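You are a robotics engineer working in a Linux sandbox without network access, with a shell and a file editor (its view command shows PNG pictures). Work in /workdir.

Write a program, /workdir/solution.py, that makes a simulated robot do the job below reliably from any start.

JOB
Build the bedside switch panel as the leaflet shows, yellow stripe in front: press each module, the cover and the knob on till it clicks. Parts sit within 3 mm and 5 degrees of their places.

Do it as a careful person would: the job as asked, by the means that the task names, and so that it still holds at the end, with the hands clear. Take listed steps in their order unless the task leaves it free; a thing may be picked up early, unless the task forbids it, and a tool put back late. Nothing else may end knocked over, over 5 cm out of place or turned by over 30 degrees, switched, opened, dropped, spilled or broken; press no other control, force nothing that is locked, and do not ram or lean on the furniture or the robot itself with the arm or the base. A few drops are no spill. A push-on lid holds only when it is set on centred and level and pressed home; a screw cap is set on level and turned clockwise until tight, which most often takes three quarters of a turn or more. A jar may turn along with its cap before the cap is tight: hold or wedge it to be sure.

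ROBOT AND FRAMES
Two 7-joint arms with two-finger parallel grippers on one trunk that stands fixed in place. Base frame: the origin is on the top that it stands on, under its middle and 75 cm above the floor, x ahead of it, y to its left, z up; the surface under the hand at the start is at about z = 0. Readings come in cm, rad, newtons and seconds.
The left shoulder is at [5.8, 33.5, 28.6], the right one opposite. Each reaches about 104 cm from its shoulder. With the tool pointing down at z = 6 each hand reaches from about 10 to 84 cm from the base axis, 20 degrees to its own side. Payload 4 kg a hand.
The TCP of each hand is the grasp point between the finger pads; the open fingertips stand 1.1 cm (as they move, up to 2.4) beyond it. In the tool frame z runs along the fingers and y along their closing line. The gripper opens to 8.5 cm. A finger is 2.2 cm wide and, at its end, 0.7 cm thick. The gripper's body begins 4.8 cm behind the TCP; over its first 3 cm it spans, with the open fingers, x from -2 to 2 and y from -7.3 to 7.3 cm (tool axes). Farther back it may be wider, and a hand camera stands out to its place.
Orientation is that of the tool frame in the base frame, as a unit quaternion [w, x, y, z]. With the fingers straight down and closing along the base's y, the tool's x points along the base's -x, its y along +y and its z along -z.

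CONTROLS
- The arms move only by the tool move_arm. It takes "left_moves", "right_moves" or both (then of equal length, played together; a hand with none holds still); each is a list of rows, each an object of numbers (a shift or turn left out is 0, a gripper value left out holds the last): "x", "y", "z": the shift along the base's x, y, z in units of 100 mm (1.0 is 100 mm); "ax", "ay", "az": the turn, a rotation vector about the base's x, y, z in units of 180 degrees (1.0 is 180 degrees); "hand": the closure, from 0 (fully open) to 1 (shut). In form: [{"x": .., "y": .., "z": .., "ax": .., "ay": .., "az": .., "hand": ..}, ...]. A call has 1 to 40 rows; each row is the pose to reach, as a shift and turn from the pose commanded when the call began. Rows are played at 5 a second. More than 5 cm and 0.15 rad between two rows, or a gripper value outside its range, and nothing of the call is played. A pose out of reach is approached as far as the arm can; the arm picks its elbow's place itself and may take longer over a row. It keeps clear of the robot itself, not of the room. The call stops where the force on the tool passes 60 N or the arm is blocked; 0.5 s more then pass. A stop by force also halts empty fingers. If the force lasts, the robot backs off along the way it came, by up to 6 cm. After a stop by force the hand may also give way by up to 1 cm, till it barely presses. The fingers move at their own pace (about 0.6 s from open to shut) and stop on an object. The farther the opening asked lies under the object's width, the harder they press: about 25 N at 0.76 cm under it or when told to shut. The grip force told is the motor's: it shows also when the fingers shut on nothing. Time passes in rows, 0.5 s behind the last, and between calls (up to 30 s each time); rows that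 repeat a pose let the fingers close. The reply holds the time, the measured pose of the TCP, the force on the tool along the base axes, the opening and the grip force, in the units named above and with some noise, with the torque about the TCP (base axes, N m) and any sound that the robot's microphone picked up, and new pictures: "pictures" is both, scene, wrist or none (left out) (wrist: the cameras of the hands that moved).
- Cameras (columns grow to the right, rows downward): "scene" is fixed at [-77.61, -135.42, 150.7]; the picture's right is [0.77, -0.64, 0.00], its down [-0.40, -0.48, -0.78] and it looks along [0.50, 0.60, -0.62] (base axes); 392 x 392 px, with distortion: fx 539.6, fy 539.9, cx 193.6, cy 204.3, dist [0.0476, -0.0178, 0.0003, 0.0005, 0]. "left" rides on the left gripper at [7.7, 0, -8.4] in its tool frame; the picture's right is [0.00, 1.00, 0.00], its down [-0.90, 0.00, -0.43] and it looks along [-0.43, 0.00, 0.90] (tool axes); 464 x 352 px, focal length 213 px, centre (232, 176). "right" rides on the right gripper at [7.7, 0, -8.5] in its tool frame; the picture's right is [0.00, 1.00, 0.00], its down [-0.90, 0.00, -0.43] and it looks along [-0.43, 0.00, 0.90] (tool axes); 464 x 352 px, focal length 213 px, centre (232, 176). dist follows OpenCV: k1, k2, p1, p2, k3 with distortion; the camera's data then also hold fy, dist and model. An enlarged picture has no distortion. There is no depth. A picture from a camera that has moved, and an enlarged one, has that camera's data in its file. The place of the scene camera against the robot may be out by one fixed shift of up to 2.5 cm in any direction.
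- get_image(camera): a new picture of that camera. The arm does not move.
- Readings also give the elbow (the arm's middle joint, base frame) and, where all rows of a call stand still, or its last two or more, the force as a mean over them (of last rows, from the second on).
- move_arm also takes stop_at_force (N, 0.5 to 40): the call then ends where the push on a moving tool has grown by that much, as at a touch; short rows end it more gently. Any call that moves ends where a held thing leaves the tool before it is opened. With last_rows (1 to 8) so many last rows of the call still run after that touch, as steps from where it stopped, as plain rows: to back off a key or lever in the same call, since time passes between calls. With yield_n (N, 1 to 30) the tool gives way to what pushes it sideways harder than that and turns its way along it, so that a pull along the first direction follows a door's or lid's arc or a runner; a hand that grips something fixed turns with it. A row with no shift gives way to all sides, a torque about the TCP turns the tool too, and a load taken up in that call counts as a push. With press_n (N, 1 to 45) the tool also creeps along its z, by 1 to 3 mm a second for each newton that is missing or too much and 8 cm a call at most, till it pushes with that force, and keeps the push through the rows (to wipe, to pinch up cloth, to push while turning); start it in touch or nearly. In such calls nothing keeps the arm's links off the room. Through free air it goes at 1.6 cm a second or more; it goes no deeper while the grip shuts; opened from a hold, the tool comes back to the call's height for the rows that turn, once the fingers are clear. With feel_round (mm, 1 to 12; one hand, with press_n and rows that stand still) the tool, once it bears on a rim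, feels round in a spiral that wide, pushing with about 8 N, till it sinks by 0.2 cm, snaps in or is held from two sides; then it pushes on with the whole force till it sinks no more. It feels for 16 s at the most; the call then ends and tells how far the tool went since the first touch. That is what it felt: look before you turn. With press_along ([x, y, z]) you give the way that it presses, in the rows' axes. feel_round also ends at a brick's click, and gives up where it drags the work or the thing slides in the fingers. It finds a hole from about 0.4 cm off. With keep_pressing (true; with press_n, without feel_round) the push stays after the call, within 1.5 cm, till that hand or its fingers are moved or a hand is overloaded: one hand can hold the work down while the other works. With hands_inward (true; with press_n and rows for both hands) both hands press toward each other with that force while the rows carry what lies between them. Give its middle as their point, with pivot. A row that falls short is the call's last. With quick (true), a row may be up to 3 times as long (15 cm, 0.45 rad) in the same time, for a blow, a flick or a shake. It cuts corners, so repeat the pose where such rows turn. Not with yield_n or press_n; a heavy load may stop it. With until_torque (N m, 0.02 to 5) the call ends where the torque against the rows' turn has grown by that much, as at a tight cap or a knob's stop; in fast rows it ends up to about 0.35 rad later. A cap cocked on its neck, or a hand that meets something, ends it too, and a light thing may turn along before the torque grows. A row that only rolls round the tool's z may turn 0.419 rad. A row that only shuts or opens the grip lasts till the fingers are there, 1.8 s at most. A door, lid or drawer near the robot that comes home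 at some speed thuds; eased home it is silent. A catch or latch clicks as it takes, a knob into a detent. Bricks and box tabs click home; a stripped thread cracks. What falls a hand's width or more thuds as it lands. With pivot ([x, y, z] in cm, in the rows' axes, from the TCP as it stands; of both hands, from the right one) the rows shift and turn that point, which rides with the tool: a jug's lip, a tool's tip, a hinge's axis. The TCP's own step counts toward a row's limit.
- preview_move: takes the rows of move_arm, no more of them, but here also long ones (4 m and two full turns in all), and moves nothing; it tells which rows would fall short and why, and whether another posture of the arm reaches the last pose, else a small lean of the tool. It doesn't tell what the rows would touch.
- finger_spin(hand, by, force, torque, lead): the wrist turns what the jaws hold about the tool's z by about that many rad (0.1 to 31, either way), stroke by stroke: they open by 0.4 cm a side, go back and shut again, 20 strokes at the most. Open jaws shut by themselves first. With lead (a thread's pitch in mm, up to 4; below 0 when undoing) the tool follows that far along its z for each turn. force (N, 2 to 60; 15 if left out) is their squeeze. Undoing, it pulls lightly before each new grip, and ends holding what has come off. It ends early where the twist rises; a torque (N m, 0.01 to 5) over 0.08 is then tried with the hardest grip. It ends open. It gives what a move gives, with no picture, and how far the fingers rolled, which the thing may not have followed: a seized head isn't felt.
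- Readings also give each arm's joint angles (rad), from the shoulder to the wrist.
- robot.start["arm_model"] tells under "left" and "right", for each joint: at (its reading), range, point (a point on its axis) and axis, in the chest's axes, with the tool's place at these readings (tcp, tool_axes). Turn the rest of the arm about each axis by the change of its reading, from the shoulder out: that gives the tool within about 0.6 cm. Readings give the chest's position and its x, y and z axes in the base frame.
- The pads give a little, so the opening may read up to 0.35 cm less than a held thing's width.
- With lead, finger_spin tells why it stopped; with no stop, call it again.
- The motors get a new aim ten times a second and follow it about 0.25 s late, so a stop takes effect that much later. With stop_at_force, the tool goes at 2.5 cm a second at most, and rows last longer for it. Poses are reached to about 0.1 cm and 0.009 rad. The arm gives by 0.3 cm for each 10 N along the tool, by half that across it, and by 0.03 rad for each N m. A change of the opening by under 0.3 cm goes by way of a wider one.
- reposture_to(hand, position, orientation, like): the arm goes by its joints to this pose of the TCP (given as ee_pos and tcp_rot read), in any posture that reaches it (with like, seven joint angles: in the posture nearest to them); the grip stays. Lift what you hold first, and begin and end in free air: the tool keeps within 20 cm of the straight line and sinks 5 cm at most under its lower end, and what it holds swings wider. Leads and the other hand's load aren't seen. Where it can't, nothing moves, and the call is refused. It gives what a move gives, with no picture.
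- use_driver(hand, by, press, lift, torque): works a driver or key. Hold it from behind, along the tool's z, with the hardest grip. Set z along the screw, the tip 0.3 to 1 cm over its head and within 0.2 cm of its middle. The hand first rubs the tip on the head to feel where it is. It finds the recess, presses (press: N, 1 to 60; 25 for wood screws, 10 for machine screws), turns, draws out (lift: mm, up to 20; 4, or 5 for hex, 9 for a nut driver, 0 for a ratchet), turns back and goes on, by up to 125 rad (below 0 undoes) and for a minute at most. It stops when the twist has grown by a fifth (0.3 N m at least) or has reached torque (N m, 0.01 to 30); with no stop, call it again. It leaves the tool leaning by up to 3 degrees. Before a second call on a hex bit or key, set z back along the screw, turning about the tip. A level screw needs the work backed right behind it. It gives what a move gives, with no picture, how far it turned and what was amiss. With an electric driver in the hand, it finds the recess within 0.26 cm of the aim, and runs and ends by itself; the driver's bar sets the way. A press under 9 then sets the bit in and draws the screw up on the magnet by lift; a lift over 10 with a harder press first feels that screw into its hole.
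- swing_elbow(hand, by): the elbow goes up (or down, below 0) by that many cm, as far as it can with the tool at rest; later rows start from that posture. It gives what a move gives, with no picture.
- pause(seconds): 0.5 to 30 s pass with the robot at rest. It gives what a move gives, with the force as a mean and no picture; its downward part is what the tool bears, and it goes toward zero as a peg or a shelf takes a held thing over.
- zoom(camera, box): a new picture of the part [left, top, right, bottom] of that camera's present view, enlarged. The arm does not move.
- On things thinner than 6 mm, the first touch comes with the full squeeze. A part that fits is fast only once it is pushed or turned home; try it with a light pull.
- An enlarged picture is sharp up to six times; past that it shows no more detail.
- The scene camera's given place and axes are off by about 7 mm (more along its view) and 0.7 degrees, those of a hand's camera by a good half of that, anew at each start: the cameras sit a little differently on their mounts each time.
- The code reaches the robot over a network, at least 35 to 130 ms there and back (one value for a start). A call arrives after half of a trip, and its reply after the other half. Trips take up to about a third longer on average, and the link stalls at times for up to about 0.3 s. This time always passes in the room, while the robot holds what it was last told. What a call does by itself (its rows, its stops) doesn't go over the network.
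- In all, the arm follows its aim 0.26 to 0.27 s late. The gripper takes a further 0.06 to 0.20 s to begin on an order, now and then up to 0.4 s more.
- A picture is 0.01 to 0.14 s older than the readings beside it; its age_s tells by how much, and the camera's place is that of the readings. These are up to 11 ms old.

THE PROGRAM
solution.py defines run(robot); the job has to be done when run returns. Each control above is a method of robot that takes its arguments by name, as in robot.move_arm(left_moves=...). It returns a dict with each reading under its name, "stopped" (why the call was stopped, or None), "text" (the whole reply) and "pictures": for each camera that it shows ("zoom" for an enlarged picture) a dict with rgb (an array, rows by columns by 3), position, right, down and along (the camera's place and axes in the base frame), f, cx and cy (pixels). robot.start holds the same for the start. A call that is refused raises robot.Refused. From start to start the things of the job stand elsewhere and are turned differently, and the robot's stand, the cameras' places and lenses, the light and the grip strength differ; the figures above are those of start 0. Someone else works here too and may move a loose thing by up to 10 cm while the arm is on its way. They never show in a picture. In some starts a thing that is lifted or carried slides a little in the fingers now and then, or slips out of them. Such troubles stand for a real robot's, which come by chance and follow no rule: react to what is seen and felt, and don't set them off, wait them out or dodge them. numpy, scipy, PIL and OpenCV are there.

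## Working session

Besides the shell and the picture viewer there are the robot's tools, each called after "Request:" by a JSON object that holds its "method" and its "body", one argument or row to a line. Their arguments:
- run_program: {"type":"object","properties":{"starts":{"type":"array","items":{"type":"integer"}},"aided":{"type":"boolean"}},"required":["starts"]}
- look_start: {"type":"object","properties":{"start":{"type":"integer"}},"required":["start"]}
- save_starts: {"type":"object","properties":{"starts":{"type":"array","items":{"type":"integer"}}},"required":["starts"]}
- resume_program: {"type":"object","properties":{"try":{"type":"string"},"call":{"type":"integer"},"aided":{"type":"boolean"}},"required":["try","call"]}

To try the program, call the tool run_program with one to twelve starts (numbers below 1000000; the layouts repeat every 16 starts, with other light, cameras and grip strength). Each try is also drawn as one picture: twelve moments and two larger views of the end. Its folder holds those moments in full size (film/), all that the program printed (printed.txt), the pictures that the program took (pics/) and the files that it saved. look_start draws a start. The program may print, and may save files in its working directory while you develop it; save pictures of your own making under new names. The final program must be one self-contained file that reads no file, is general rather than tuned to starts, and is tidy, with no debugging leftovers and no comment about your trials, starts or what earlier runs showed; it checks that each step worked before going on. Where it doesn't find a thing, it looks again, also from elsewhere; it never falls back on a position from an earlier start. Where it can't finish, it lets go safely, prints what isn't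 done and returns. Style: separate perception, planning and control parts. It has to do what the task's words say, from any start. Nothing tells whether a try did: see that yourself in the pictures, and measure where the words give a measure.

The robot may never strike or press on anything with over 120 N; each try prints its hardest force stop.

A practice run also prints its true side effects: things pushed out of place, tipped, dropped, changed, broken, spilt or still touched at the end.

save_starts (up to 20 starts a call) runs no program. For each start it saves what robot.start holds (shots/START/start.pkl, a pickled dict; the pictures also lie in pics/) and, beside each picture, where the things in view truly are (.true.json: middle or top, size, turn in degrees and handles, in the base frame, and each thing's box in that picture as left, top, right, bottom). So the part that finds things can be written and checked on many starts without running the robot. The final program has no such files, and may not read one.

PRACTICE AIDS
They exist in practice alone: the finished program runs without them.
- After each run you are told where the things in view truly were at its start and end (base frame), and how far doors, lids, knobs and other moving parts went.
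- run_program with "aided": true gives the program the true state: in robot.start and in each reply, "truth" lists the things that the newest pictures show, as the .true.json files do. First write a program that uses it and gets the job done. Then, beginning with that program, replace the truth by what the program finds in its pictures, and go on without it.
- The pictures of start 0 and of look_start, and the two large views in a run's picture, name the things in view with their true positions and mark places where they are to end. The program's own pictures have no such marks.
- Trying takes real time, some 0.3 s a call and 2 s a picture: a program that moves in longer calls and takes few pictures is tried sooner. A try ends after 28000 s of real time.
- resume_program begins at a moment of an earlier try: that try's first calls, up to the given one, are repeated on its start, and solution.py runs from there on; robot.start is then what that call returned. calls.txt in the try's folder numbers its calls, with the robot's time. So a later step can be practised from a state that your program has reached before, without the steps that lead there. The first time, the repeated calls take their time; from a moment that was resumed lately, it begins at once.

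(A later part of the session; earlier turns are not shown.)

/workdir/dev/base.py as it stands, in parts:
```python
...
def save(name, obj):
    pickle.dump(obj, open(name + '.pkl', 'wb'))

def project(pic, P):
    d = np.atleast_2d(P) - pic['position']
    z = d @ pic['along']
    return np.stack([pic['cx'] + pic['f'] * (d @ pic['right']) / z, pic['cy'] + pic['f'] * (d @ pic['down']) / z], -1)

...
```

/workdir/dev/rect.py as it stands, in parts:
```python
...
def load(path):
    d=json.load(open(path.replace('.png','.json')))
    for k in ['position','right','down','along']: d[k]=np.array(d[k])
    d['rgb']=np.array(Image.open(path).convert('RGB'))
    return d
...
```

```bash
cd /workdir; d=$(ls -d runs/* | tail -1); echo $d; cat $d/printed.txt | grep -v '^right\|^chest' | sed 's/finger_gap=4.46 grip_force=2[0-9.]*//; s/wrist_//g' | cut -c1-1000
```

```text
runs/007_start0
time_s: 9.6
left_ee_pos: [31.05, 19.04, 13.97]
left_tcp_rot: [0.001, 0.708, -0.706, 0.0]
left_force: [-0.1, -0.3, 1.0]
left_torque: [-0.02, 0.03, -0.05]
left_finger_gap: 8.51
left_grip_force: 0.1
left_joint angles: [0.454, 0.223, -0.058, 2.251, 0.017, 0.667, 1.047]
left_elbow: [14.74, 29.56, 69.77]
{'stopped': None, 'text': 'every row is in reach', 'every row is in reach': '', 'pictures': {}}
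{'stopped': None, 'text': 'left hand would fall short: row 4, 5, 6, 7 (row 4: joint 4 at its end (1 is at the shoulder); short by 2.8 cm and 0.0 rad; no clear posture reaches the last pose from here; it does with the tool turned by [0.0, 0.524, 0.0] rad about the base axes)', 'left hand would fall short': 'row 4, 5, 6, 7 (row 4: joint 4 at its end (1 is at the shoulder); short by 2.8 cm and 0.0 rad; no clear posture reaches the last pose from here; it does with the tool turned by [0.0, 0.524, 0.0] rad about the base axes)', 'pictures': {}}
{'stopped': None, 'text': 'every row is in reach', 'every row is in reach': '', 'pictures': {}}
ee_pos=[31.08, 19.04, 12.02] tcp_rot=[0.001, 0.708, -0.706, 0.0] force=[-0.6, 0.4, -0.3] torque=[-0.02, -0.01, 0.0] finger_gap=5.82 grip_force=0.0 joint angles=[0.454, 0.274, -0.056, 2.281, 0.024, 0.588, 1.042] elbow=[16.39, 28.56, 69.24] t=11.1
down ee_pos=[31.08, 19.07, 5.44] tcp_rot=[0.001, 0.708, -0.706, 0.0] force=[-0.3, 0.6, -0.3] torque=[0.03, 0.05, -0.03] finger_gap=5.82 grip_force=0.1 12.9 [] []
grip ee_pos=[31.06, 19.07, 5.46] tcp_rot=[0.001, 0.707, -0.707, 0.0] force=[0.3, -0.4, 0.3] torque=[0.0, -0.03, -0.02] finger_gap=4.49 grip_force=25.0 14.3 [] []
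lift ee_pos=[31.09, 19.14, 10.1] tcp_rot=[0.001, 0.707, -0.707, 0.0] force=[1.0, 0.2, 0.2] torque=[0.0, 0.0, -0.01] finger_gap=4.49 grip_force=24.3 15.9 [] []
[24.70773604  3.1883202   8.6       ]
hover ee_pos=[24.73, 3.22, 8.64] tcp_rot=[-0.002, -0.699, 0.715, -0.002] force=[-0.5, -0.1, -0.1] torque=[-0.03, 0.01, 0.01] finger_gap=4.49 grip_force=24.2 17.9 [] []
pause ee_pos=[24.75, 3.22, 8.63] tcp_rot=[-0.002, -0.699, 0.715, -0.002] force=[0.4, -0.4, -0.8] torque=[-0.03, 0.01, 0.01] finger_gap=4.49 grip_force=24.7 19.4 [] []
fix cmd [-0.04 -0.03 -0.03] ee_pos=[24.68, 3.13, 8.64] tcp_rot=[-0.002, -0.699, 0.715, -0.002] force=[-0.2, -0.2, 0.1] torque=[0.03, 0.03, 0.04] finger_gap=4.49 grip_force=24.8 20.4 [] []
fix cmd [-0.01  0.03 -0.07] ee_pos=[24.72, 3.22, 8.52] tcp_rot=[-0.002, -0.699, 0.715, -0.002] force=[0.2, 0.5, -0.2] torque=[0.02, 0.02, -0.01] finger_gap=4.49 grip_force=24.8 21.4 [] []
fix cmd [-0.03 -0.01  0.01] ee_pos=[24.75, 3.22, 8.61] tcp_rot=[-0.003, -0.699, 0.715, -0.002] force=[-0.1, -0.4, 0.0] torque=[0.0, -0.01, -0.03] finger_gap=4.49 grip_force=24.4 22.3 [] []
fix cmd [-0.07 -0.04 -0.  ] ee_pos=[24.67, 3.15, 8.59] tcp_rot=[-0.002, -0.699, 0.715, -0.002] force=[0.3, 0.3, 0.5] torque=[0.01, -0.02, 0.02] finger_gap=4.49 grip_force=24.9 23.3 [] []
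fix cmd [-0.03  0.    0.01] ee_pos=[24.67, 3.15, 8.6] tcp_rot=[-0.003, -0.699, 0.715, -0.002] force=[-0.7, 0.1, 0.3] torque=[0.01, -0.02, 0.03] finger_gap=4.49 grip_force=24.3 24.3 [] []
step cmd [-0.    0.    0.01] ee_pos=[24.76, 3.21, 8.58] tcp_rot=[-0.003, -0.699, 0.715, -0.002] force=[-0.3, 0.1, 0.2] torque=[0.02, -0.01, -0.02] finger_gap=4.49 grip_force=24.2 25.2 [] []
step cmd [0.03 0.   0.01] ee_pos=[24.76, 3.21, 8.58] tcp_rot=[-0.003, -0.699, 0.715, -0.002] force=[-0.1, 0.0, 0.3] torque=[0.02, 0.0, -0.02] finger_gap=4.49 grip_force=25.2 26.2 [] []
step cmd [0.06 0.   0.01] ee_pos=[24.76, 3.21, 8.58] tcp_rot=[-0.003, -0.699, 0.715, -0.002] force=[-0.1, -0.5, -0.4] torque=[-0.03, -0.01, 0.02] finger_gap=4.49 grip_force=24.8 27.2 [] []
step cmd [0.09 0.   0.01] ee_pos=[24.8, 3.3, 8.69] tcp_rot=[-0.003, -0.699, 0.715, -0.002] force=[-0.3, -0.8, -1.1] torque=[-0.02, -0.01, -0.04] finger_gap=4.49 grip_force=24.6 28.1 [] []
step cmd [0.12 0.   0.01] ee_pos=[24.79, 3.3, 8.69] tcp_rot=[-0.003, -0.699, 0.715, -0.002] force=[0.8, -0.2, -0.8] torque=[0.0, 0.0, 0.02] finger_gap=4.49 grip_force=24.7 29.1 [] []
step cmd [0.15 0.   0.01] ee_pos=[24.89, 3.24, 8.65] tcp_rot=[-0.002, -0.699, 0.715, -0.002] force=[-0.2, -0.3, -1.1] torque=[0.04, 0.01, 0.01] finger_gap=4.49 grip_force=24.8 30.1 [] []
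step cmd [0.12 0.   0.01] ee_pos=[24.89, 3.23, 8.66] tcp_rot=[-0.003, -0.699, 0.715, -0.002] force=[0.1, -0.5, 0.3] torque=[-0.01, 0.04, 0.0] finger_gap=4.49 grip_force=25.3 31.1 [] []
step cmd [0.09 0.   0.01] ee_pos=[24.8, 3.28, 8.67] tcp_rot=[-0.003, -0.699, 0.715, -0.002] force=[0.7, -0.3, 0.2] torque=[0.02, -0.01, 0.01] finger_gap=4.49 grip_force=24.2 32.0 [] []
step cmd [0.06 0.   0.01] ee_pos=[24.8, 3.29, 8.66] tcp_rot=[-0.003, -0.699, 0.715, -0.002] force=[0.8, 0.3, 0.3] torque=[0.02, 0.01, -0.01] finger_gap=4.49 grip_force=24.8 33.0 [] []
step cmd [0.03 0.   0.01] ee_pos=[24.74, 3.21, 8.65] tcp_rot=[-0.003, -0.699, 0.715, -0.002] force=[-0.6, 0.1, -0.6] torque=[0.0, 0.02, 0.06] finger_gap=4.49 grip_force=24.9 34.0 [] []
step cmd [-0.    0.    0.01] ee_pos=[24.74, 3.21, 8.65] tcp_rot=[-0.003, -0.699, 0.715, -0.002] force=[-0.5, -0.6, 0.1] torque=[0.02, -0.01, -0.02] finger_gap=4.49 grip_force=24.6 34.9 [] []
step cmd [-0.03  0.    0.01] ee_pos=[24.65, 3.3, 8.64] tcp_rot=[-0.003, -0.699, 0.715, -0.002] force=[-0.8, 1.1, -0.6] torque=[0.01, -0.01, 0.0] finger_gap=4.49 grip_force=24.1 35.9 [] []
in ee_pos=[24.65, 3.19, 7.16] tcp_rot=[-0.001, -0.699, 0.715, -0.003] force=[-2.8, -0.8, 4.5] torque=[-0.02, 0.08, 0.0] finger_gap=4.49 grip_force=24.5 38.2 [] []
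press 6.86 ee_pos=[24.65, 3.18, 6.98] tcp_rot=[0.001, -0.699, 0.715, -0.002] force=[-0.9, 0.5, 3.2] torque=[-0.03, 0.06, 0.02] finger_gap=4.49 grip_force=24.8 39.4 [] []
press 6.71 ee_pos=[24.65, 3.17, 6.91] tcp_rot=[-0.001, -0.699, 0.715, -0.002] force=[-2.0, -1.3, 3.7] torque=[-0.05, 0.05, 0.0] finger_gap=4.49 grip_force=24.4 40.6 [] []
press 6.56 ee_pos=[24.65, 3.18, 6.74] tcp_rot=[-0.001, -0.699, 0.715, -0.002] force=[-2.6, -1.2, 3.8] torque=[-0.07, 0.1, 0.03] finger_gap=4.49 grip_force=24.5 41.8 [] []
press 6.41 ee_pos=[24.66, 3.18, 6.67] tcp_rot=[0.001, -0.699, 0.715, -0.002] force=[-1.5, 1.3, 6.8] torque=[0.01, 0.09, 0.01] finger_gap=4.49 grip_force=24.1 42.9 [] []
press 6.26 ee_pos=[24.64, 3.19, 6.58] tcp_rot=[0.001, -0.699, 0.715, -0.002] force=[-2.2, 1.8, 7.9] torque=[0.03, 0.06, 0.03] finger_gap=4.49 grip_force=24.9 44.1 [] []
press 6.11 ee_pos=[24.64, 3.17, 6.54] tcp_rot=[0.001, -0.699, 0.715, -0.002] force=[-2.6, 2.0, 11.2] torque=[0.05, 0.06, 0.01] finger_gap=4.49 grip_force=25.2 45.2 [] []
press 5.96 ee_pos=[24.68, 3.17, 6.47] tcp_rot=[-0.001, -0.699, 0.715, -0.002] force=[-4.3, 1.3, 14.3] torque=[0.02, 0.06, 0.03] finger_gap=4.49 grip_force=24.8 46.4 [] []
press 5.81 ee_pos=[24.64, 3.17, 6.14] tcp_rot=[0.001, -0.699, 0.715, -0.002] force=[-2.6, 0.8, 10.0] torque=[0.05, 0.02, -0.02] finger_gap=4.49 grip_force=24.1 47.6 [] []
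press 5.66 ee_pos=[24.65, 3.2, 6.04] tcp_rot=[0.001, -0.699, 0.715, -0.002] force=[-1.9, 1.3, 11.1] torque=[0.0, 0.05, 0.03] finger_gap=4.49 grip_force=24.9 48.7 ['heard: snap'] [('heard', 'snap')]
press 5.51 ee_pos=[24.66, 3.16, 5.95] tcp_rot=[-0.001, -0.699, 0.715, -0.002] force=[-1.6, 1.2, 12.8] torque=[0.0, 0.09, -0.01] finger_gap=4.49 grip_force=24.7 49.9 [] []
press 5.36 ee_pos=[24.67, 3.16, 5.94] tcp_rot=[-0.001, -0.699, 0.715, -0.001] force=[-2.3, 3.0, 17.6] torque=[0.04, 0.24, 0.0] finger_gap=4.49 grip_force=24.9 51.1 [] []
press 5.21 ee_pos=[24.67, 3.16, 5.93] tcp_rot=[-0.001, -0.699, 0.715, -0.001] force=[-3.0, 2.8, 19.2] torque=[0.06, 0.26, 0.01] finger_gap=4.49 grip_force=24.8 52.2 [] []
press 5.06 ee_pos=[24.68, 3.15, 5.92] tcp_rot=[-0.001, -0.699, 0.715, -0.002] force=[-2.6, 3.7, 23.6] torque=[0.08, 0.19, 0.02] finger_gap=4.49 grip_force=25.0 53.4 [] []
press 4.91 ee_pos=[24.67, 3.17, 5.88] tcp_rot=[0.0, -0.699, 0.715, -0.002] force=[-3.0, 4.5, 26.9] torque=[0.08, 0.12, 0.03] finger_gap=4.49 grip_force=24.6 54.6 [] []
press 4.76 ee_pos=[24.68, 3.16, 5.84] tcp_rot=[-0.001, -0.699, 0.715, -0.002] force=[-3.8, 2.7, 27.1] torque=[0.07, 0.19, 0.01] finger_gap=4.49 grip_force=25.0 55.7 [] []
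press 4.61 ee_pos=[24.67, 3.14, 5.7] tcp_rot=[-0.001, -0.699, 0.715, -0.004] force=[-3.9, 1.6, 26.7] torque=[0.1, 0.13, 0.0] finger_gap=4.49 grip_force=24.9 56.9 [] []
ease ee_pos=[24.67, 3.14, 5.7] tcp_rot=[-0.001, -0.699, 0.715, -0.003] force=[1.3, -1.5, 0.3] torque=[-0.07, 0.08, -0.04] finger_gap=4.49 grip_force=24.5 58.1 [] []
[('switch frame', [24.6, -0.3, 1.8], -91.0, 0), ('fan module', [22.0, 22.0, 3.0], -90.0, 0), ('light module', [24.7, 3.1, 3.1], -91.0, 0), ('light module', [22.0, 32.0, 2.6], -90.0, 0), ('privacy module', [29.3, 31.0, 2.6], -52.0, 0), ('charger module', [29.5, 24.6, 2.5], 158.0, 0), ('three pin module', [22.0, -22.0, 2.5], -90.0, 0), ('fan knob', [22.0, -32.0, 1.6], -90.0, 0), ('cover plate', [31.0, -27.0, 2.1], -90.0, 0)]
pull ee_pos=[24.67, 3.14, 5.71] tcp_rot=[-0.001, -0.699, 0.715, -0.003] force=[2.6, -2.1, -1.3] torque=[-0.12, 0.06, 0.01] finger_gap=4.49 grip_force=25.1 59.2 [] []
pull ee_pos=[24.67, 3.15, 5.71] tcp_rot=[-0.001, -0.699, 0.715, -0.004] force=[0.6, -3.9, -6.0] torque=[-0.11, 0.01, -0.03] finger_gap=4.49 grip_force=25.0 60.4 [] []
pull ee_pos=[24.65, 3.15, 5.72] tcp_rot=[-0.001, -0.7, 0.714, 0.0] force=[1.4, -3.1, -6.6] torque=[-0.11, -0.06, 0.03] finger_gap=4.49 grip_force=24.5 61.6 [] []
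pull ee_pos=[24.62, 3.17, 5.73] tcp_rot=[-0.001, -0.7, 0.714, 0.0] force=[0.2, -3.2, -8.6] torque=[-0.1, -0.05, -0.01] finger_gap=4.49 grip_force=24.5 62.8 [] []
back ee_pos=[24.62, 3.17, 5.73] tcp_rot=[-0.001, -0.7, 0.714, 0.0] force=[0.2, -0.5, 0.1] torque=[-0.04, -0.01, 0.02] finger_gap=4.49 grip_force=24.8 63.9 [] []
[('switch frame', [24.5, -0.2, 1.8], -91.0, 0), ('fan module', [22.0, 22.0, 3.0], -90.0, 0), ('light module', [24.6, 3.2, 3.1], -91.0, 0), ('light module', [22.0, 32.0, 2.6], -90.0, 0), ('privacy module', [29.3, 31.0, 2.6], -52.0, 0), ('charger module', [29.5, 24.6, 2.5], 158.0, 0), ('three pin module', [22.0, -22.0, 2.5], -90.0, 0), ('fan knob', [22.0, -32.0, 1.6], -90.0, 0), ('cover plate', [31.0, -27.0, 2.1], -90.0, 0)]
open ee_pos=[24.6, 3.18, 5.73] tcp_rot=[-0.001, -0.7, 0.714, 0.0] force=[-0.5, -0.1, -0.9] torque=[-0.01, 0.0, 0.04] finger_gap=5.81 grip_force=0.1 64.9 [] []
up ee_pos=[24.57, 3.25, 11.64] tcp_rot=[-0.001, -0.7, 0.714, 0.0] force=[-0.1, -0.1, -0.7] torque=[-0.04, -0.02, -0.01] finger_gap=5.81 grip_force=0.1 66.5 [] []
[('switch frame', [24.5, -0.2, 1.8], -91.0, 0), ('fan module', [22.0, 22.0, 3.0], -90.0, 0), ('light module', [24.6, 3.2, 3.1], -91.0, 0), ('light module', [22.0, 32.0, 2.6], -90.0, 0), ('privacy module', [29.3, 31.0, 2.6], -52.0, 0), ('charger module', [29.5, 24.6, 2.5], 158.0, 0), ('three pin module', [22.0, -22.0, 2.5], -90.0, 0), ('fan knob', [22.0, -32.0, 1.6], -90.0, 0), ('cover plate', [31.0, -27.0, 2.1], -90.0, 0)]
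time_s: 67.3
left_ee_pos: [24.57, 3.26, 11.62]
left_tcp_rot: [-0.001, -0.7, 0.714, 0.0]
left_force: [0.0, 0.3, 0.2]
left_torque: [-0.01, 0.02, 0.0]
left_finger_gap: 5.81
left_grip_force: 0.1
left_joint angles: [0.953, 0.391, -0.072, 2.098, 0.042, 0.654, 0.539]
left_elbow: [15.7, 20.33, 67.52]
left hand out of reach, approached as far as the arm can: row 1
```

Request:
{"method": "save_starts", "body": {
  "starts": [16,37,102,215,4460,77773]
}}

```text
shots/16: start.pkl, pics/000_scene.true.json, pics/000_right.true.json, pics/000_left.true.json
shots/37: start.pkl, pics/000_scene.true.json, pics/000_right.true.json, pics/000_left.true.json
shots/102: start.pkl, pics/000_scene.true.json, pics/000_right.true.json, pics/000_left.true.json
shots/215: start.pkl, pics/000_scene.true.json, pics/000_right.true.json, pics/000_left.true.json
shots/4460: start.pkl, pics/000_scene.true.json, pics/000_right.true.json, pics/000_left.true.json
shots/77773: start.pkl, pics/000_scene.true.json, pics/000_right.true.json, pics/000_left.true.json
```

```bash
cd /workdir; python3 - <<'EOF'
import sys; sys.path.insert(0,'dev')
from base import *
import json
from PIL import Image, ImageDraw
tiles=[]
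for s in list(range(16))+[16,37,102,215,4460,77773]:
    d=pickle.load(open(f'shots/{s}/start.pkl','rb'))
    T=[x for c in ['scene','left','right'] for x in json.load(open(f'shots/{s}/pics/000_{c}.true.json'))['things']]
    cp=[x for x in T if x['name']=='cover plate'][0]['centre']
    lf=[x for x in T if 'leaflet' in x['name']]
    c=lf[0]['centre'] if lf else [cp[0]+20.2,cp[1]-.5,13.3]
    row=[]
    for cam in ['right','scene']:
        p=d['pictures'][cam]
        U,V=np.meshgrid(np.linspace(-2,22,240),np.linspace(12,-1,130))
        P=np.stack([c[0]-9.6+V*0.47,c[1]-U,V*0.88],-1).reshape(-1,3)
        q=project(p,P).reshape(130,240,2).astype(np.float32)
        im=cv2.remap(p['rgb'],q[...,0],q[...,1],cv2.INTER_CUBIC); im=np.clip(im*(200/max(30,np.percentile(im,95))),0,255).astype(np.uint8)
        row.append(im)
    im=Image.fromarray(np.hstack(row)); ImageDraw.Draw(im).text((2,2),str(s),fill=(255,0,0)); tiles.append(np.array(im))
    if s>15: print(s,[(x['name'][:5],x['centre'][:2],x['yaw']) for x in T[:9] if 'yaw' in x])
while len(tiles)%3: tiles.append(tiles[0]*0)
Image.fromarray(np.vstack([np.hstack(tiles[i:i+3]) for i in range(0,len(tiles),3)])).save('view/a.png')
def tri(obs):
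    A=np.zeros((3,3));b=np.zeros(3)
    for s,u,v in obs:
        p=pickle.load(open(f'shots/{s}/start.pkl','rb'))['pictures']['scene']
        d=p['along']+p['right']*(u/2-p['cx'])/p['f']+p['down']*(v/2-p['cy'])/p['f']; d/=np.linalg.norm(d)
        M=np.eye(3)-np.outer(d,d);A+=M;b+=M@p['position']
    return np.linalg.solve(A,b)
print('bracket front',tri([(0,274,462),(8,1255-784,470),(10,291,1290-784),(12,1231-784,1345-784)]))
print('pole foot',tri([(0,243,478),(8,1312-784,497),(10,250,1320-784),(12,1245-784,1410-784)]))
print('dryer',tri([(0,200,120),(2,212,850-784),(10,205,830-784)]))
EOF
```

```text
16 [('switc', [24.6, -0.2], -91.0), ('fan m', [22.0, 22.0], -90.0), ('light', [31.0, 19.0], -90.0), ('light', [22.0, 32.0], -90.0), ('priva', [29.3, 31.0], -52.0), ('charg', [29.5, 24.6], 158.0), ('three', [22.0, -22.0], -90.0), ('fan k', [22.0, -32.0], -90.0), ('cover', [31.0, -27.0], -90.0)]
37 [('switc', [23.9, -5.5], 180.0), ('fan m', [17.0, 17.0], -90.0), ('light', [25.8, 15.9], -90.0), ('light', [17.0, 27.0], -90.0), ('priva', [26.0, 27.0], -90.0), ('charg', [24.7, 21.0], -45.0), ('fan k', [17.9, -36.4], -88.0), ('cover', [26.8, -31.2], -88.0)]
102 [('switc', [21.0, 0.0], -90.0), ('fan m', [17.0, 22.0], -90.0), ('light', [26.0, 19.0], -90.0), ('light', [17.0, 32.0], -90.0), ('priva', [26.0, 32.0], -90.0), ('charg', [26.0, 25.5], -90.0), ('three', [17.0, -22.0], -90.0), ('fan k', [17.0, -32.0], -90.0), ('cover', [26.0, -27.0], -90.0)]
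215 [('switc', [24.5, -10.7], -91.0), ('fan m', [23.1, 14.0], -80.0), ('light', [31.0, 9.0], -90.0), ('light', [21.2, 21.4], -178.0), ('priva', [30.0, 22.5], -49.0), ('charg', [29.7, 14.9], -62.0), ('three', [22.0, -32.0], -90.0), ('fan k', [22.0, -42.0], -90.0), ('cover', [31.0, -37.0], -90.0)]
4460 [('switc', [19.8, -1.0], 4.0), ('fan m', [21.7, 20.1], 106.0), ('light', [29.6, 20.6], 32.0), ('light', [22.0, 32.0], -90.0), ('priva', [31.0, 32.0], -90.0), ('charg', [31.0, 25.5], -90.0), ('three', [22.6, -20.8], -89.0), ('fan k', [22.8, -30.7], -89.0), ('cover', [31.7, -25.6], -89.0)]
77773 [('switc', [20.1, -1.5], -88.0), ('fan m', [17.0, 22.0], -90.0), ('light', [26.0, 19.0], -90.0), ('light', [17.0, 32.0], -90.0), ('priva', [26.0, 32.0], -90.0), ('charg', [26.0, 25.5], -90.0), ('three', [17.0, -22.0], -90.0), ('fan k', [17.0, -32.0], -90.0), ('cover', [26.0, -27.0], -90.0)]
bracket front [ 7.44603783 -0.90699316  9.26962224]
pole foot [-0.08630598 -0.91941988  9.10431737]
dryer [32.51083552 50.87731503 53.80264233]
```

View /workdir/view/a.png

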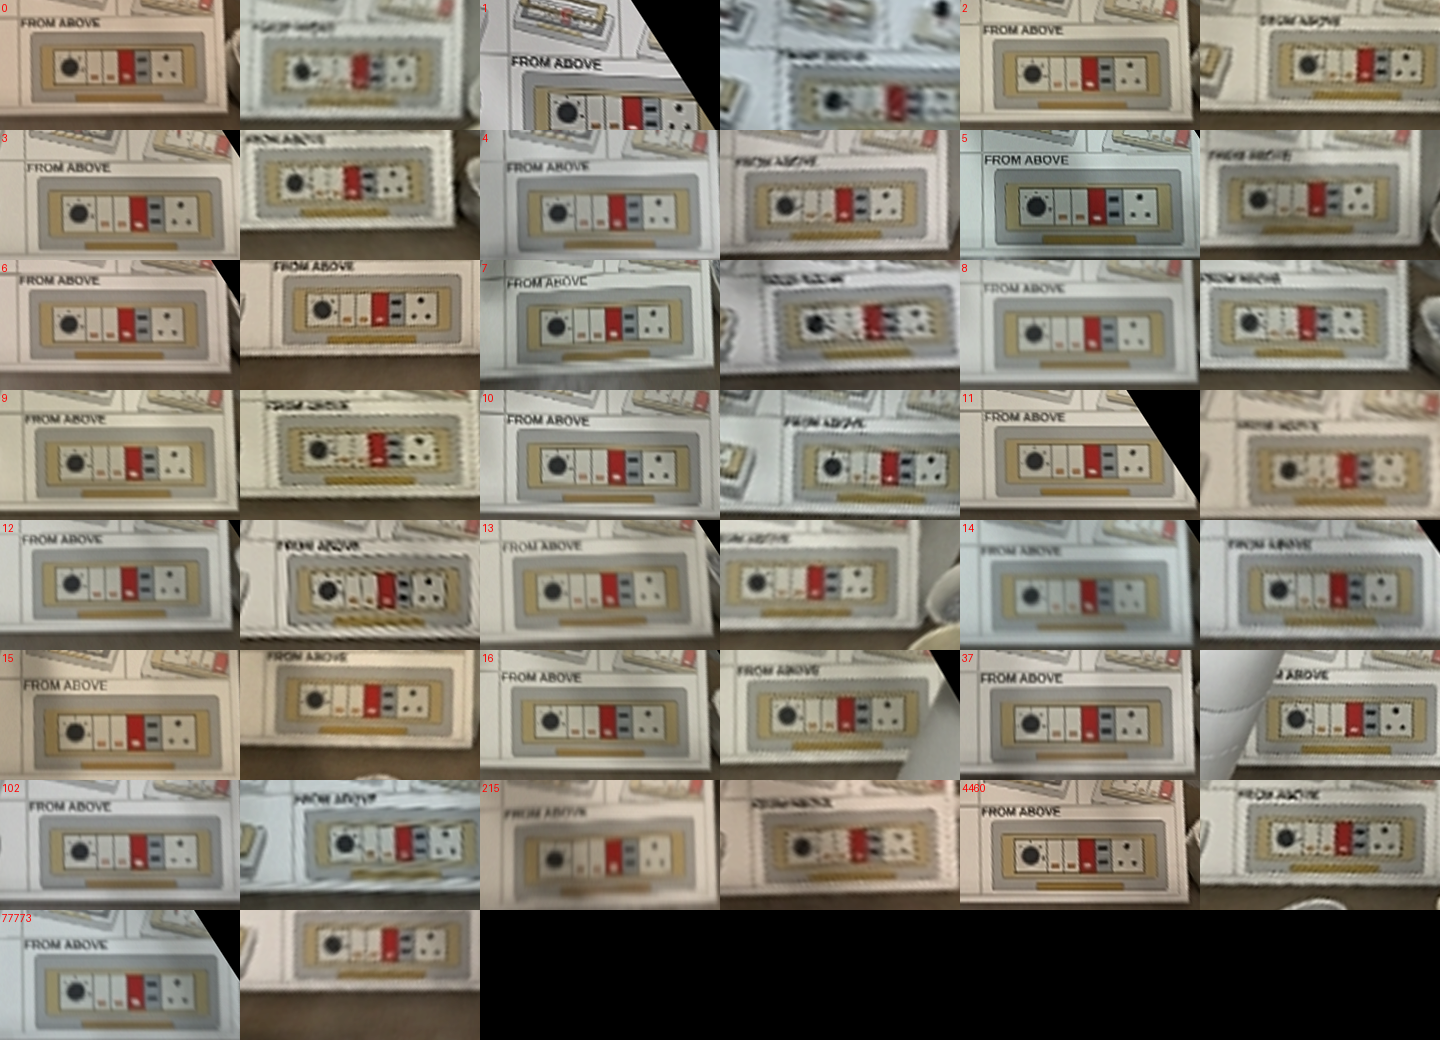

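```bash
cd /workdir; ls; ls dev view runs shots; cat dev/base.py dev/eng.py
```

```text
dev
pics
runs
shots
solution.py
start0
view
dev:
base.py
eng.py
fitall.py
fitframe.py
fitmods.py
kin.py
mont.py
mount0L.pkl
mount0Lb.pkl
rect.py

runs:
002_start0
003_start15
004_start0
005_start0
006_start0
007_start0

shots:
0
1
10
102
11
12
13
14
15
16
2
215
3
37
4
4460
5
6
7
77773
8
9

view:
a.png
b.png
c.png
scenes0.png
scenes1.png
scenes2.png
scenes3.png
import numpy as np, pickle, cv2, math
from scipy.spatial.transform import Rotation as Rot

DOWN = np.array([[-1., 0, 0], [0, 1, 0], [0, 0, -1]])

def qmat(q):
    return Rot.from_quat([q[1], q[2], q[3], q[0]]).as_matrix()

def rz(deg):
    return Rot.from_euler('z', deg, degrees=True).as_matrix()
def ry(deg):
    return Rot.from_euler('y', deg, degrees=True).as_matrix()
def rx(deg):
    return Rot.from_euler('x', deg, degrees=True).as_matrix()

class Arm:
    def __init__(self, robot, side):
        self.robot, self.side = robot, side
        self.p = np.array(robot.start[side + '_ee_pos'], float)
        self.R = qmat(robot.start[side + '_tcp_rot'])
        self.last = robot.start
    def rows(self, p, R, step=3.0, astep=0.13, hand=None):
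        dp = np.array(p, float) - self.p
        rv = Rot.from_matrix(R @ self.R.T).as_rotvec()
        n = max(1, int(math.ceil(max(np.linalg.norm(dp) / step, np.linalg.norm(rv) / astep))))
        out = []
        for i in range(1, n + 1):
            a = i / n
            r = dict(x=dp[0]*a/10, y=dp[1]*a/10, z=dp[2]*a/10, ax=rv[0]*a/math.pi, ay=rv[1]*a/math.pi, az=rv[2]*a/math.pi)
            if hand is not None: r['hand'] = hand
            out.append({k: float(v) for k, v in r.items()})
        return out
    def go(self, p, R=None, step=3.0, hand=None, hold=1, **kw):
        R = self.R if R is None else R
        rows = self.rows(p, R, step, hand=hand)
        rows += [rows[-1]] * hold
        r = self.robot.move_arm(**{self.side + '_moves': rows}, **kw)
        self.last = r
        if r['stopped']:
            print('STOP', r['stopped'])
            self.p = np.array(r[self.side + '_ee_pos'], float); self.R = qmat(r[self.side + '_tcp_rot'])
        else:
            self.p, self.R = np.array(p, float), R
        return r

def save(name, obj):
    pickle.dump(obj, open(name + '.pkl', 'wb'))

def project(pic, P):
    d = np.atleast_2d(P) - pic['position']
    z = d @ pic['along']
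    return np.stack([pic['cx'] + pic['f'] * (d @ pic['right']) / z, pic['cy'] + pic['f'] * (d @ pic['down']) / z], -1)

def zoom_at(robot, side, pic, P, k):
    u, v = project(pic, P)[0]
    w, h = 464 / k, 352 / k
    l = min(max(u - w / 2, 0), 464 - w); t = min(max(v - h / 2, 0), 352 - h)
    return robot.zoom(camera=side, box=[float(l), float(t), float(l + w), float(t + h)])['pictures']['zoom']

CAM_P = np.array([7.7, 0, -8.45]); CAM_A = np.array([-0.43, 0, 0.903])
def view_pose(P, dist, yaw, tilt):
    """tool pose whose camera looks at P from dist; tilt 25.5 looks straight down"""
    R = rz(yaw) @ ry(tilt) @ DOWN
    c = np.array(P, float) - dist * (R @ CAM_A)
    return c - R @ CAM_P, R
def brief(r, side):
    return ' '.join(f'{k}={r[side + "_" + k]}' for k in ['ee_pos', 'tcp_rot', 'wrist_force', 'wrist_torque', 'finger_gap', 'grip_force', 'joint angles', 'elbow']) + f' t={r["time_s"]}'
def extra(r):
    return [l for l in r['text'].split('\n') if not l.startswith(('left_', 'right_', 'chest', 'time_s'))]
def hand_for(gap): return float(np.clip(1 - gap / 8.5, 0, 1))
def things(r, names=('module', 'frame', 'cover plate', 'knob')):
    return [(t['name'], t['centre'], t['yaw'], t['tilt']) for t in r.get('truth', []) if any(t['name'].endswith(n) for n in names)]
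def say(tag, r, s='left'): print(tag, ' '.join(f'{k}={r[s + "_" + k]}' for k in ['ee_pos', 'tcp_rot', 'wrist_force', 'wrist_torque', 'finger_gap', 'grip_force']), r['time_s'], [e for e in extra(r) if 'allow a turn' not in e], [(k, r[k]) for k in r if not k.startswith(('left', 'right', 'chest', 'time', 'text', 'stopped', 'pictures', 'truth'))])
def quat(R):
    q = Rot.from_matrix(R).as_quat(); return [float(q[3]), float(q[0]), float(q[1]), float(q[2])]
import math, numpy as np, cv2
from scipy.spatial.transform import Rotation as Rot

def pose(p=(0, 0, 0), R=None):
    T = np.eye(4); T[:3, 3] = p
    if R is not None: T[:3, :3] = R
    return T
def turn(axis, deg):
    return pose(R=Rot.from_euler(axis, deg, degrees=True).as_matrix())
def twist(v):
    return pose(v[:3], Rot.from_rotvec(v[3:6]).as_matrix())
def apply(T, P):
    return np.asarray(P, float) @ T[:3, :3].T + T[:3, 3]
inv = np.linalg.inv

COUNTS = {}
class Shape:
    name = ''
    def __init__(self, step):
        self.step, self.rows, self.solids, self.tags = step, [], [], []
        self.tag = ''
    def line(self, a, b, n1, n2, out, sign, trim=0.15, n=None):
        a, b = np.array(a, float), np.array(b, float)
        length = np.linalg.norm(b - a); t = (b - a) / length
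        n = n or max(2, int(round((length - 2 * trim) / self.step)) + 1)
        if COUNTS is not None: n = COUNTS.setdefault((self.name, self.tag, len(self.rows)), n)
        for s in np.linspace(trim, length - trim, n):
            self.rows.append(np.r_[a + s * t, t, n1, n2, out, sign]); self.tags.append(self.tag)
    def solid(self, centre, size):
        self.solids.append(np.r_[centre, np.array(size) / 2])
    def outline(self, centre, size, sign, trim=0.2, hole=False, upright=True, only=None):
        c, h, E = np.array(centre, float), np.array(size) / 2, np.eye(3)
        for k in range(3 if upright and not hole else 2):
            i, j = [a for a in range(3) if a != k]
            for si in (-1, 1):
                for sj in (-1, 1):
                    if only is not None and sj != only: continue
                    m = c + si * h[i] * E[i] + sj * h[j] * E[j]
                    n1, n2 = (-si if hole else si) * E[i], sj * E[j]
                    self.line(m - h[k] * E[k], m + h[k] * E[k], n1, n2, n1 + n2, sign, trim)
    def patch(self, centre, size, sign, slope=0.0):
        c = np.array(centre, float); U = np.array([1., 0, 0]); V = np.array([0, math.cos(slope), math.sin(slope)]); N = np.cross(U, V)
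        for a, b, ha, hb in ((U, V, size[0] / 2, size[1] / 2), (V, U, size[1] / 2, size[0] / 2)):
            for s in (-1, 1):
                self.line(c + s * hb * b - ha * a, c + s * hb * b + ha * a, N, -N, s * b, sign, 0.1)
    def ring(self, centre, r, sign, n=10, side=None):
        Z = np.array([0, 0, 1.])
        for a in np.arange(n) * 2 * math.pi / n:
            o = np.array([math.cos(a), math.sin(a), 0])
            n1, n2, out = (Z, -Z, o) if side is None else (o, side * Z, o + side * Z)
            self.rows.append(np.r_[centre + r * o, -o[1], o[0], 0, n1, n2, out, sign]); self.tags.append(self.tag)
    def done(self):
        A = np.array(self.rows)
        self.P, self.t, self.n1, self.n2, self.out, self.sign = A[:, :3], A[:, 3:6], A[:, 6:9], A[:, 9:12], A[:, 12:15], A[:, 15]
        self.solids = np.array(self.solids).reshape(-1, 6); self.tags = np.array(self.tags)
        return self

def hidden(eye, P, solids, shrink=0.02):
    if not len(solids): return np.zeros(len(P), bool)
    d = (P - eye)[:, None, :]; d = np.where(abs(d) < 1e-9, 1e-9, d)
    lo = (solids[:, :3] - solids[:, 3:] + shrink - eye) / d; hi = (solids[:, :3] + solids[:, 3:] - shrink - eye) / d
    a, b = np.minimum(lo, hi).max(2), np.maximum(lo, hi).min(2)
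    return ((a < b) & (a < 1) & (b > 0)).any(1)

class View:
    def __init__(self, pic, tool=None, gap=8.5):
        R = Rot.from_matrix(np.array([pic['right'], pic['down'], pic['along']]).T).as_matrix()
        self.given = pose(pic['position'], R); self.mount = np.eye(4)
        self.f, self.c = pic['f'], np.array([pic['cx'], pic['cy']])
        self.rgb = pic['rgb']; self.img = cv2.GaussianBlur(pic['rgb'].astype(np.float32), (0, 0), 0.7)
        self.tool, self.gap = tool, gap
    @property
    def cam(self): return self.given @ self.mount
    def project(self, P, cam=None, fs=1.0):
        q = apply(inv(self.cam if cam is None else cam), P)
        return self.c + fs * self.f * q[..., :2] / q[..., 2:]
    def sample(self, uv):
        m = (uv - 0.5).astype(np.float32)
        s = m.shape[:-1]
        return cv2.remap(self.img, m.reshape(s[0], -1, 2), None, cv2.INTER_LINEAR, borderMode=cv2.BORDER_REPLICATE).reshape(s + (3,))

def tip(gap): return 2.42 - 5.7 + math.sqrt(5.7 ** 2 - (gap / 2 - 0.6) ** 2)
def hand_solids(gap):
    t = tip(gap)
    return np.array([[0, s * (gap / 2 + 0.7), t - 2.0, 1.3, 0.85, 2.15] for s in (-1, 1)] + [[0, s * (gap / 2 + 1.2), t - 6, 2.0, 2.2, 2.2] for s in (-1, 1)])

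def visible(view, shape, T):
    eye = apply(inv(T), view.cam[:3, 3]); d = eye - shape.P
    ok = ((d * shape.n1).sum(1) > 0) != ((d * shape.n2).sum(1) > 0)
    ok &= ~hidden(eye, shape.P, shape.solids)
    W = apply(T, shape.P); uv = view.project(W)
    ok &= (uv > 3).all(1) & (uv[:, 0] < 461) & (uv[:, 1] < 349)
    if view.tool is not None:
        H = inv(view.tool); ok &= ~hidden(apply(H, view.cam[:3, 3]), apply(H, W), hand_solids(view.gap), 0)
    return np.flatnonzero(ok)

def match(view, shape, T, reach):
    idx = visible(view, shape, T)
    if not len(idx): return idx, np.zeros((0, 2)), np.zeros((0, 2)), np.zeros(0)
    P = shape.P[idx]
    uv = view.project(apply(T, P))
    t = view.project(apply(T, P + 0.01 * shape.t[idx])) - uv; t /= np.linalg.norm(t, axis=1)[:, None]
    n = np.stack([-t[:, 1], t[:, 0]], 1)
    n *= np.sign(((view.project(apply(T, P + 0.01 * shape.out[idx])) - uv) * n).sum(1))[:, None]
    s = np.arange(-reach - 2, reach + 3.0)
    prof = view.sample(uv[:, None, None] + s[None, :, None, None] * n[:, None, None] + np.array([-1., 0, 1])[None, None, :, None] * t[:, None, None]).mean(2)
    d = prof[:, 2:] - prof[:, :-2]
    g = np.linalg.norm(d, axis=2)
    sg = shape.sign[idx][:, None]
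    good = (sg == 0) | (d.sum(2) * sg < 0)
    peak = (g[:, 1:-1] >= g[:, :-2]) & (g[:, 1:-1] > g[:, 2:]) & good[:, 1:-1]
    off = s[2:-2]
    score = np.where(peak, g[:, 1:-1] * np.exp(-0.5 * (off / reach) ** 2), 0)
    k = score.argmax(1); r = np.arange(len(k))
    a, b, c = g[r, k], g[r, k + 1], g[r, k + 2]
    sub = off[k] + np.clip(0.5 * (a - c) / np.minimum(a - 2 * b + c, -1e-6), -.5, .5)
    w = np.clip((b - 4) / 16, 0, 1) * (score[r, k] > 0)
    return idx, uv + sub[:, None] * n, n, w

def gauss_newton(res, x, w, scale, prior=None, its=3):
    x = np.array(x, float); prior = np.zeros(len(x)) if prior is None else prior
    for _ in range(its):
        r = res(x); J = np.stack([(res(x + 1e-5 * e) - r) / 1e-5 for e in np.eye(len(x))], 1)
        W = w / (1 + (r / scale) ** 2) ** 2
        H = J.T @ (W[:, None] * J) + np.diag(prior)
        x -= np.linalg.solve(H + 1e-6 * np.eye(len(x)), J.T @ (W * r) + prior * x)
    return x, res(x), H

def overlay(view, items, k=2, gain=1.4):
    im = cv2.resize(np.clip(view.rgb * gain, 0, 255).astype(np.uint8), None, fx=k, fy=k, interpolation=cv2.INTER_CUBIC)
    for shape, T in items:
        idx, m, n, w = match(view, shape, T, 2)
        uv = view.project(apply(T, shape.P[idx])); r = abs(((uv - m) * n).sum(1))
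        for p, ri, wi in zip(uv, r, w):
            cv2.circle(im, (int((p[0] * k - .5) * 16), int((p[1] * k - .5) * 16)), 20, (0, 255, 0) if ri < 0.8 and wi > 0 else (255, 0, 0), -1, cv2.LINE_AA, 4)
    return im
```

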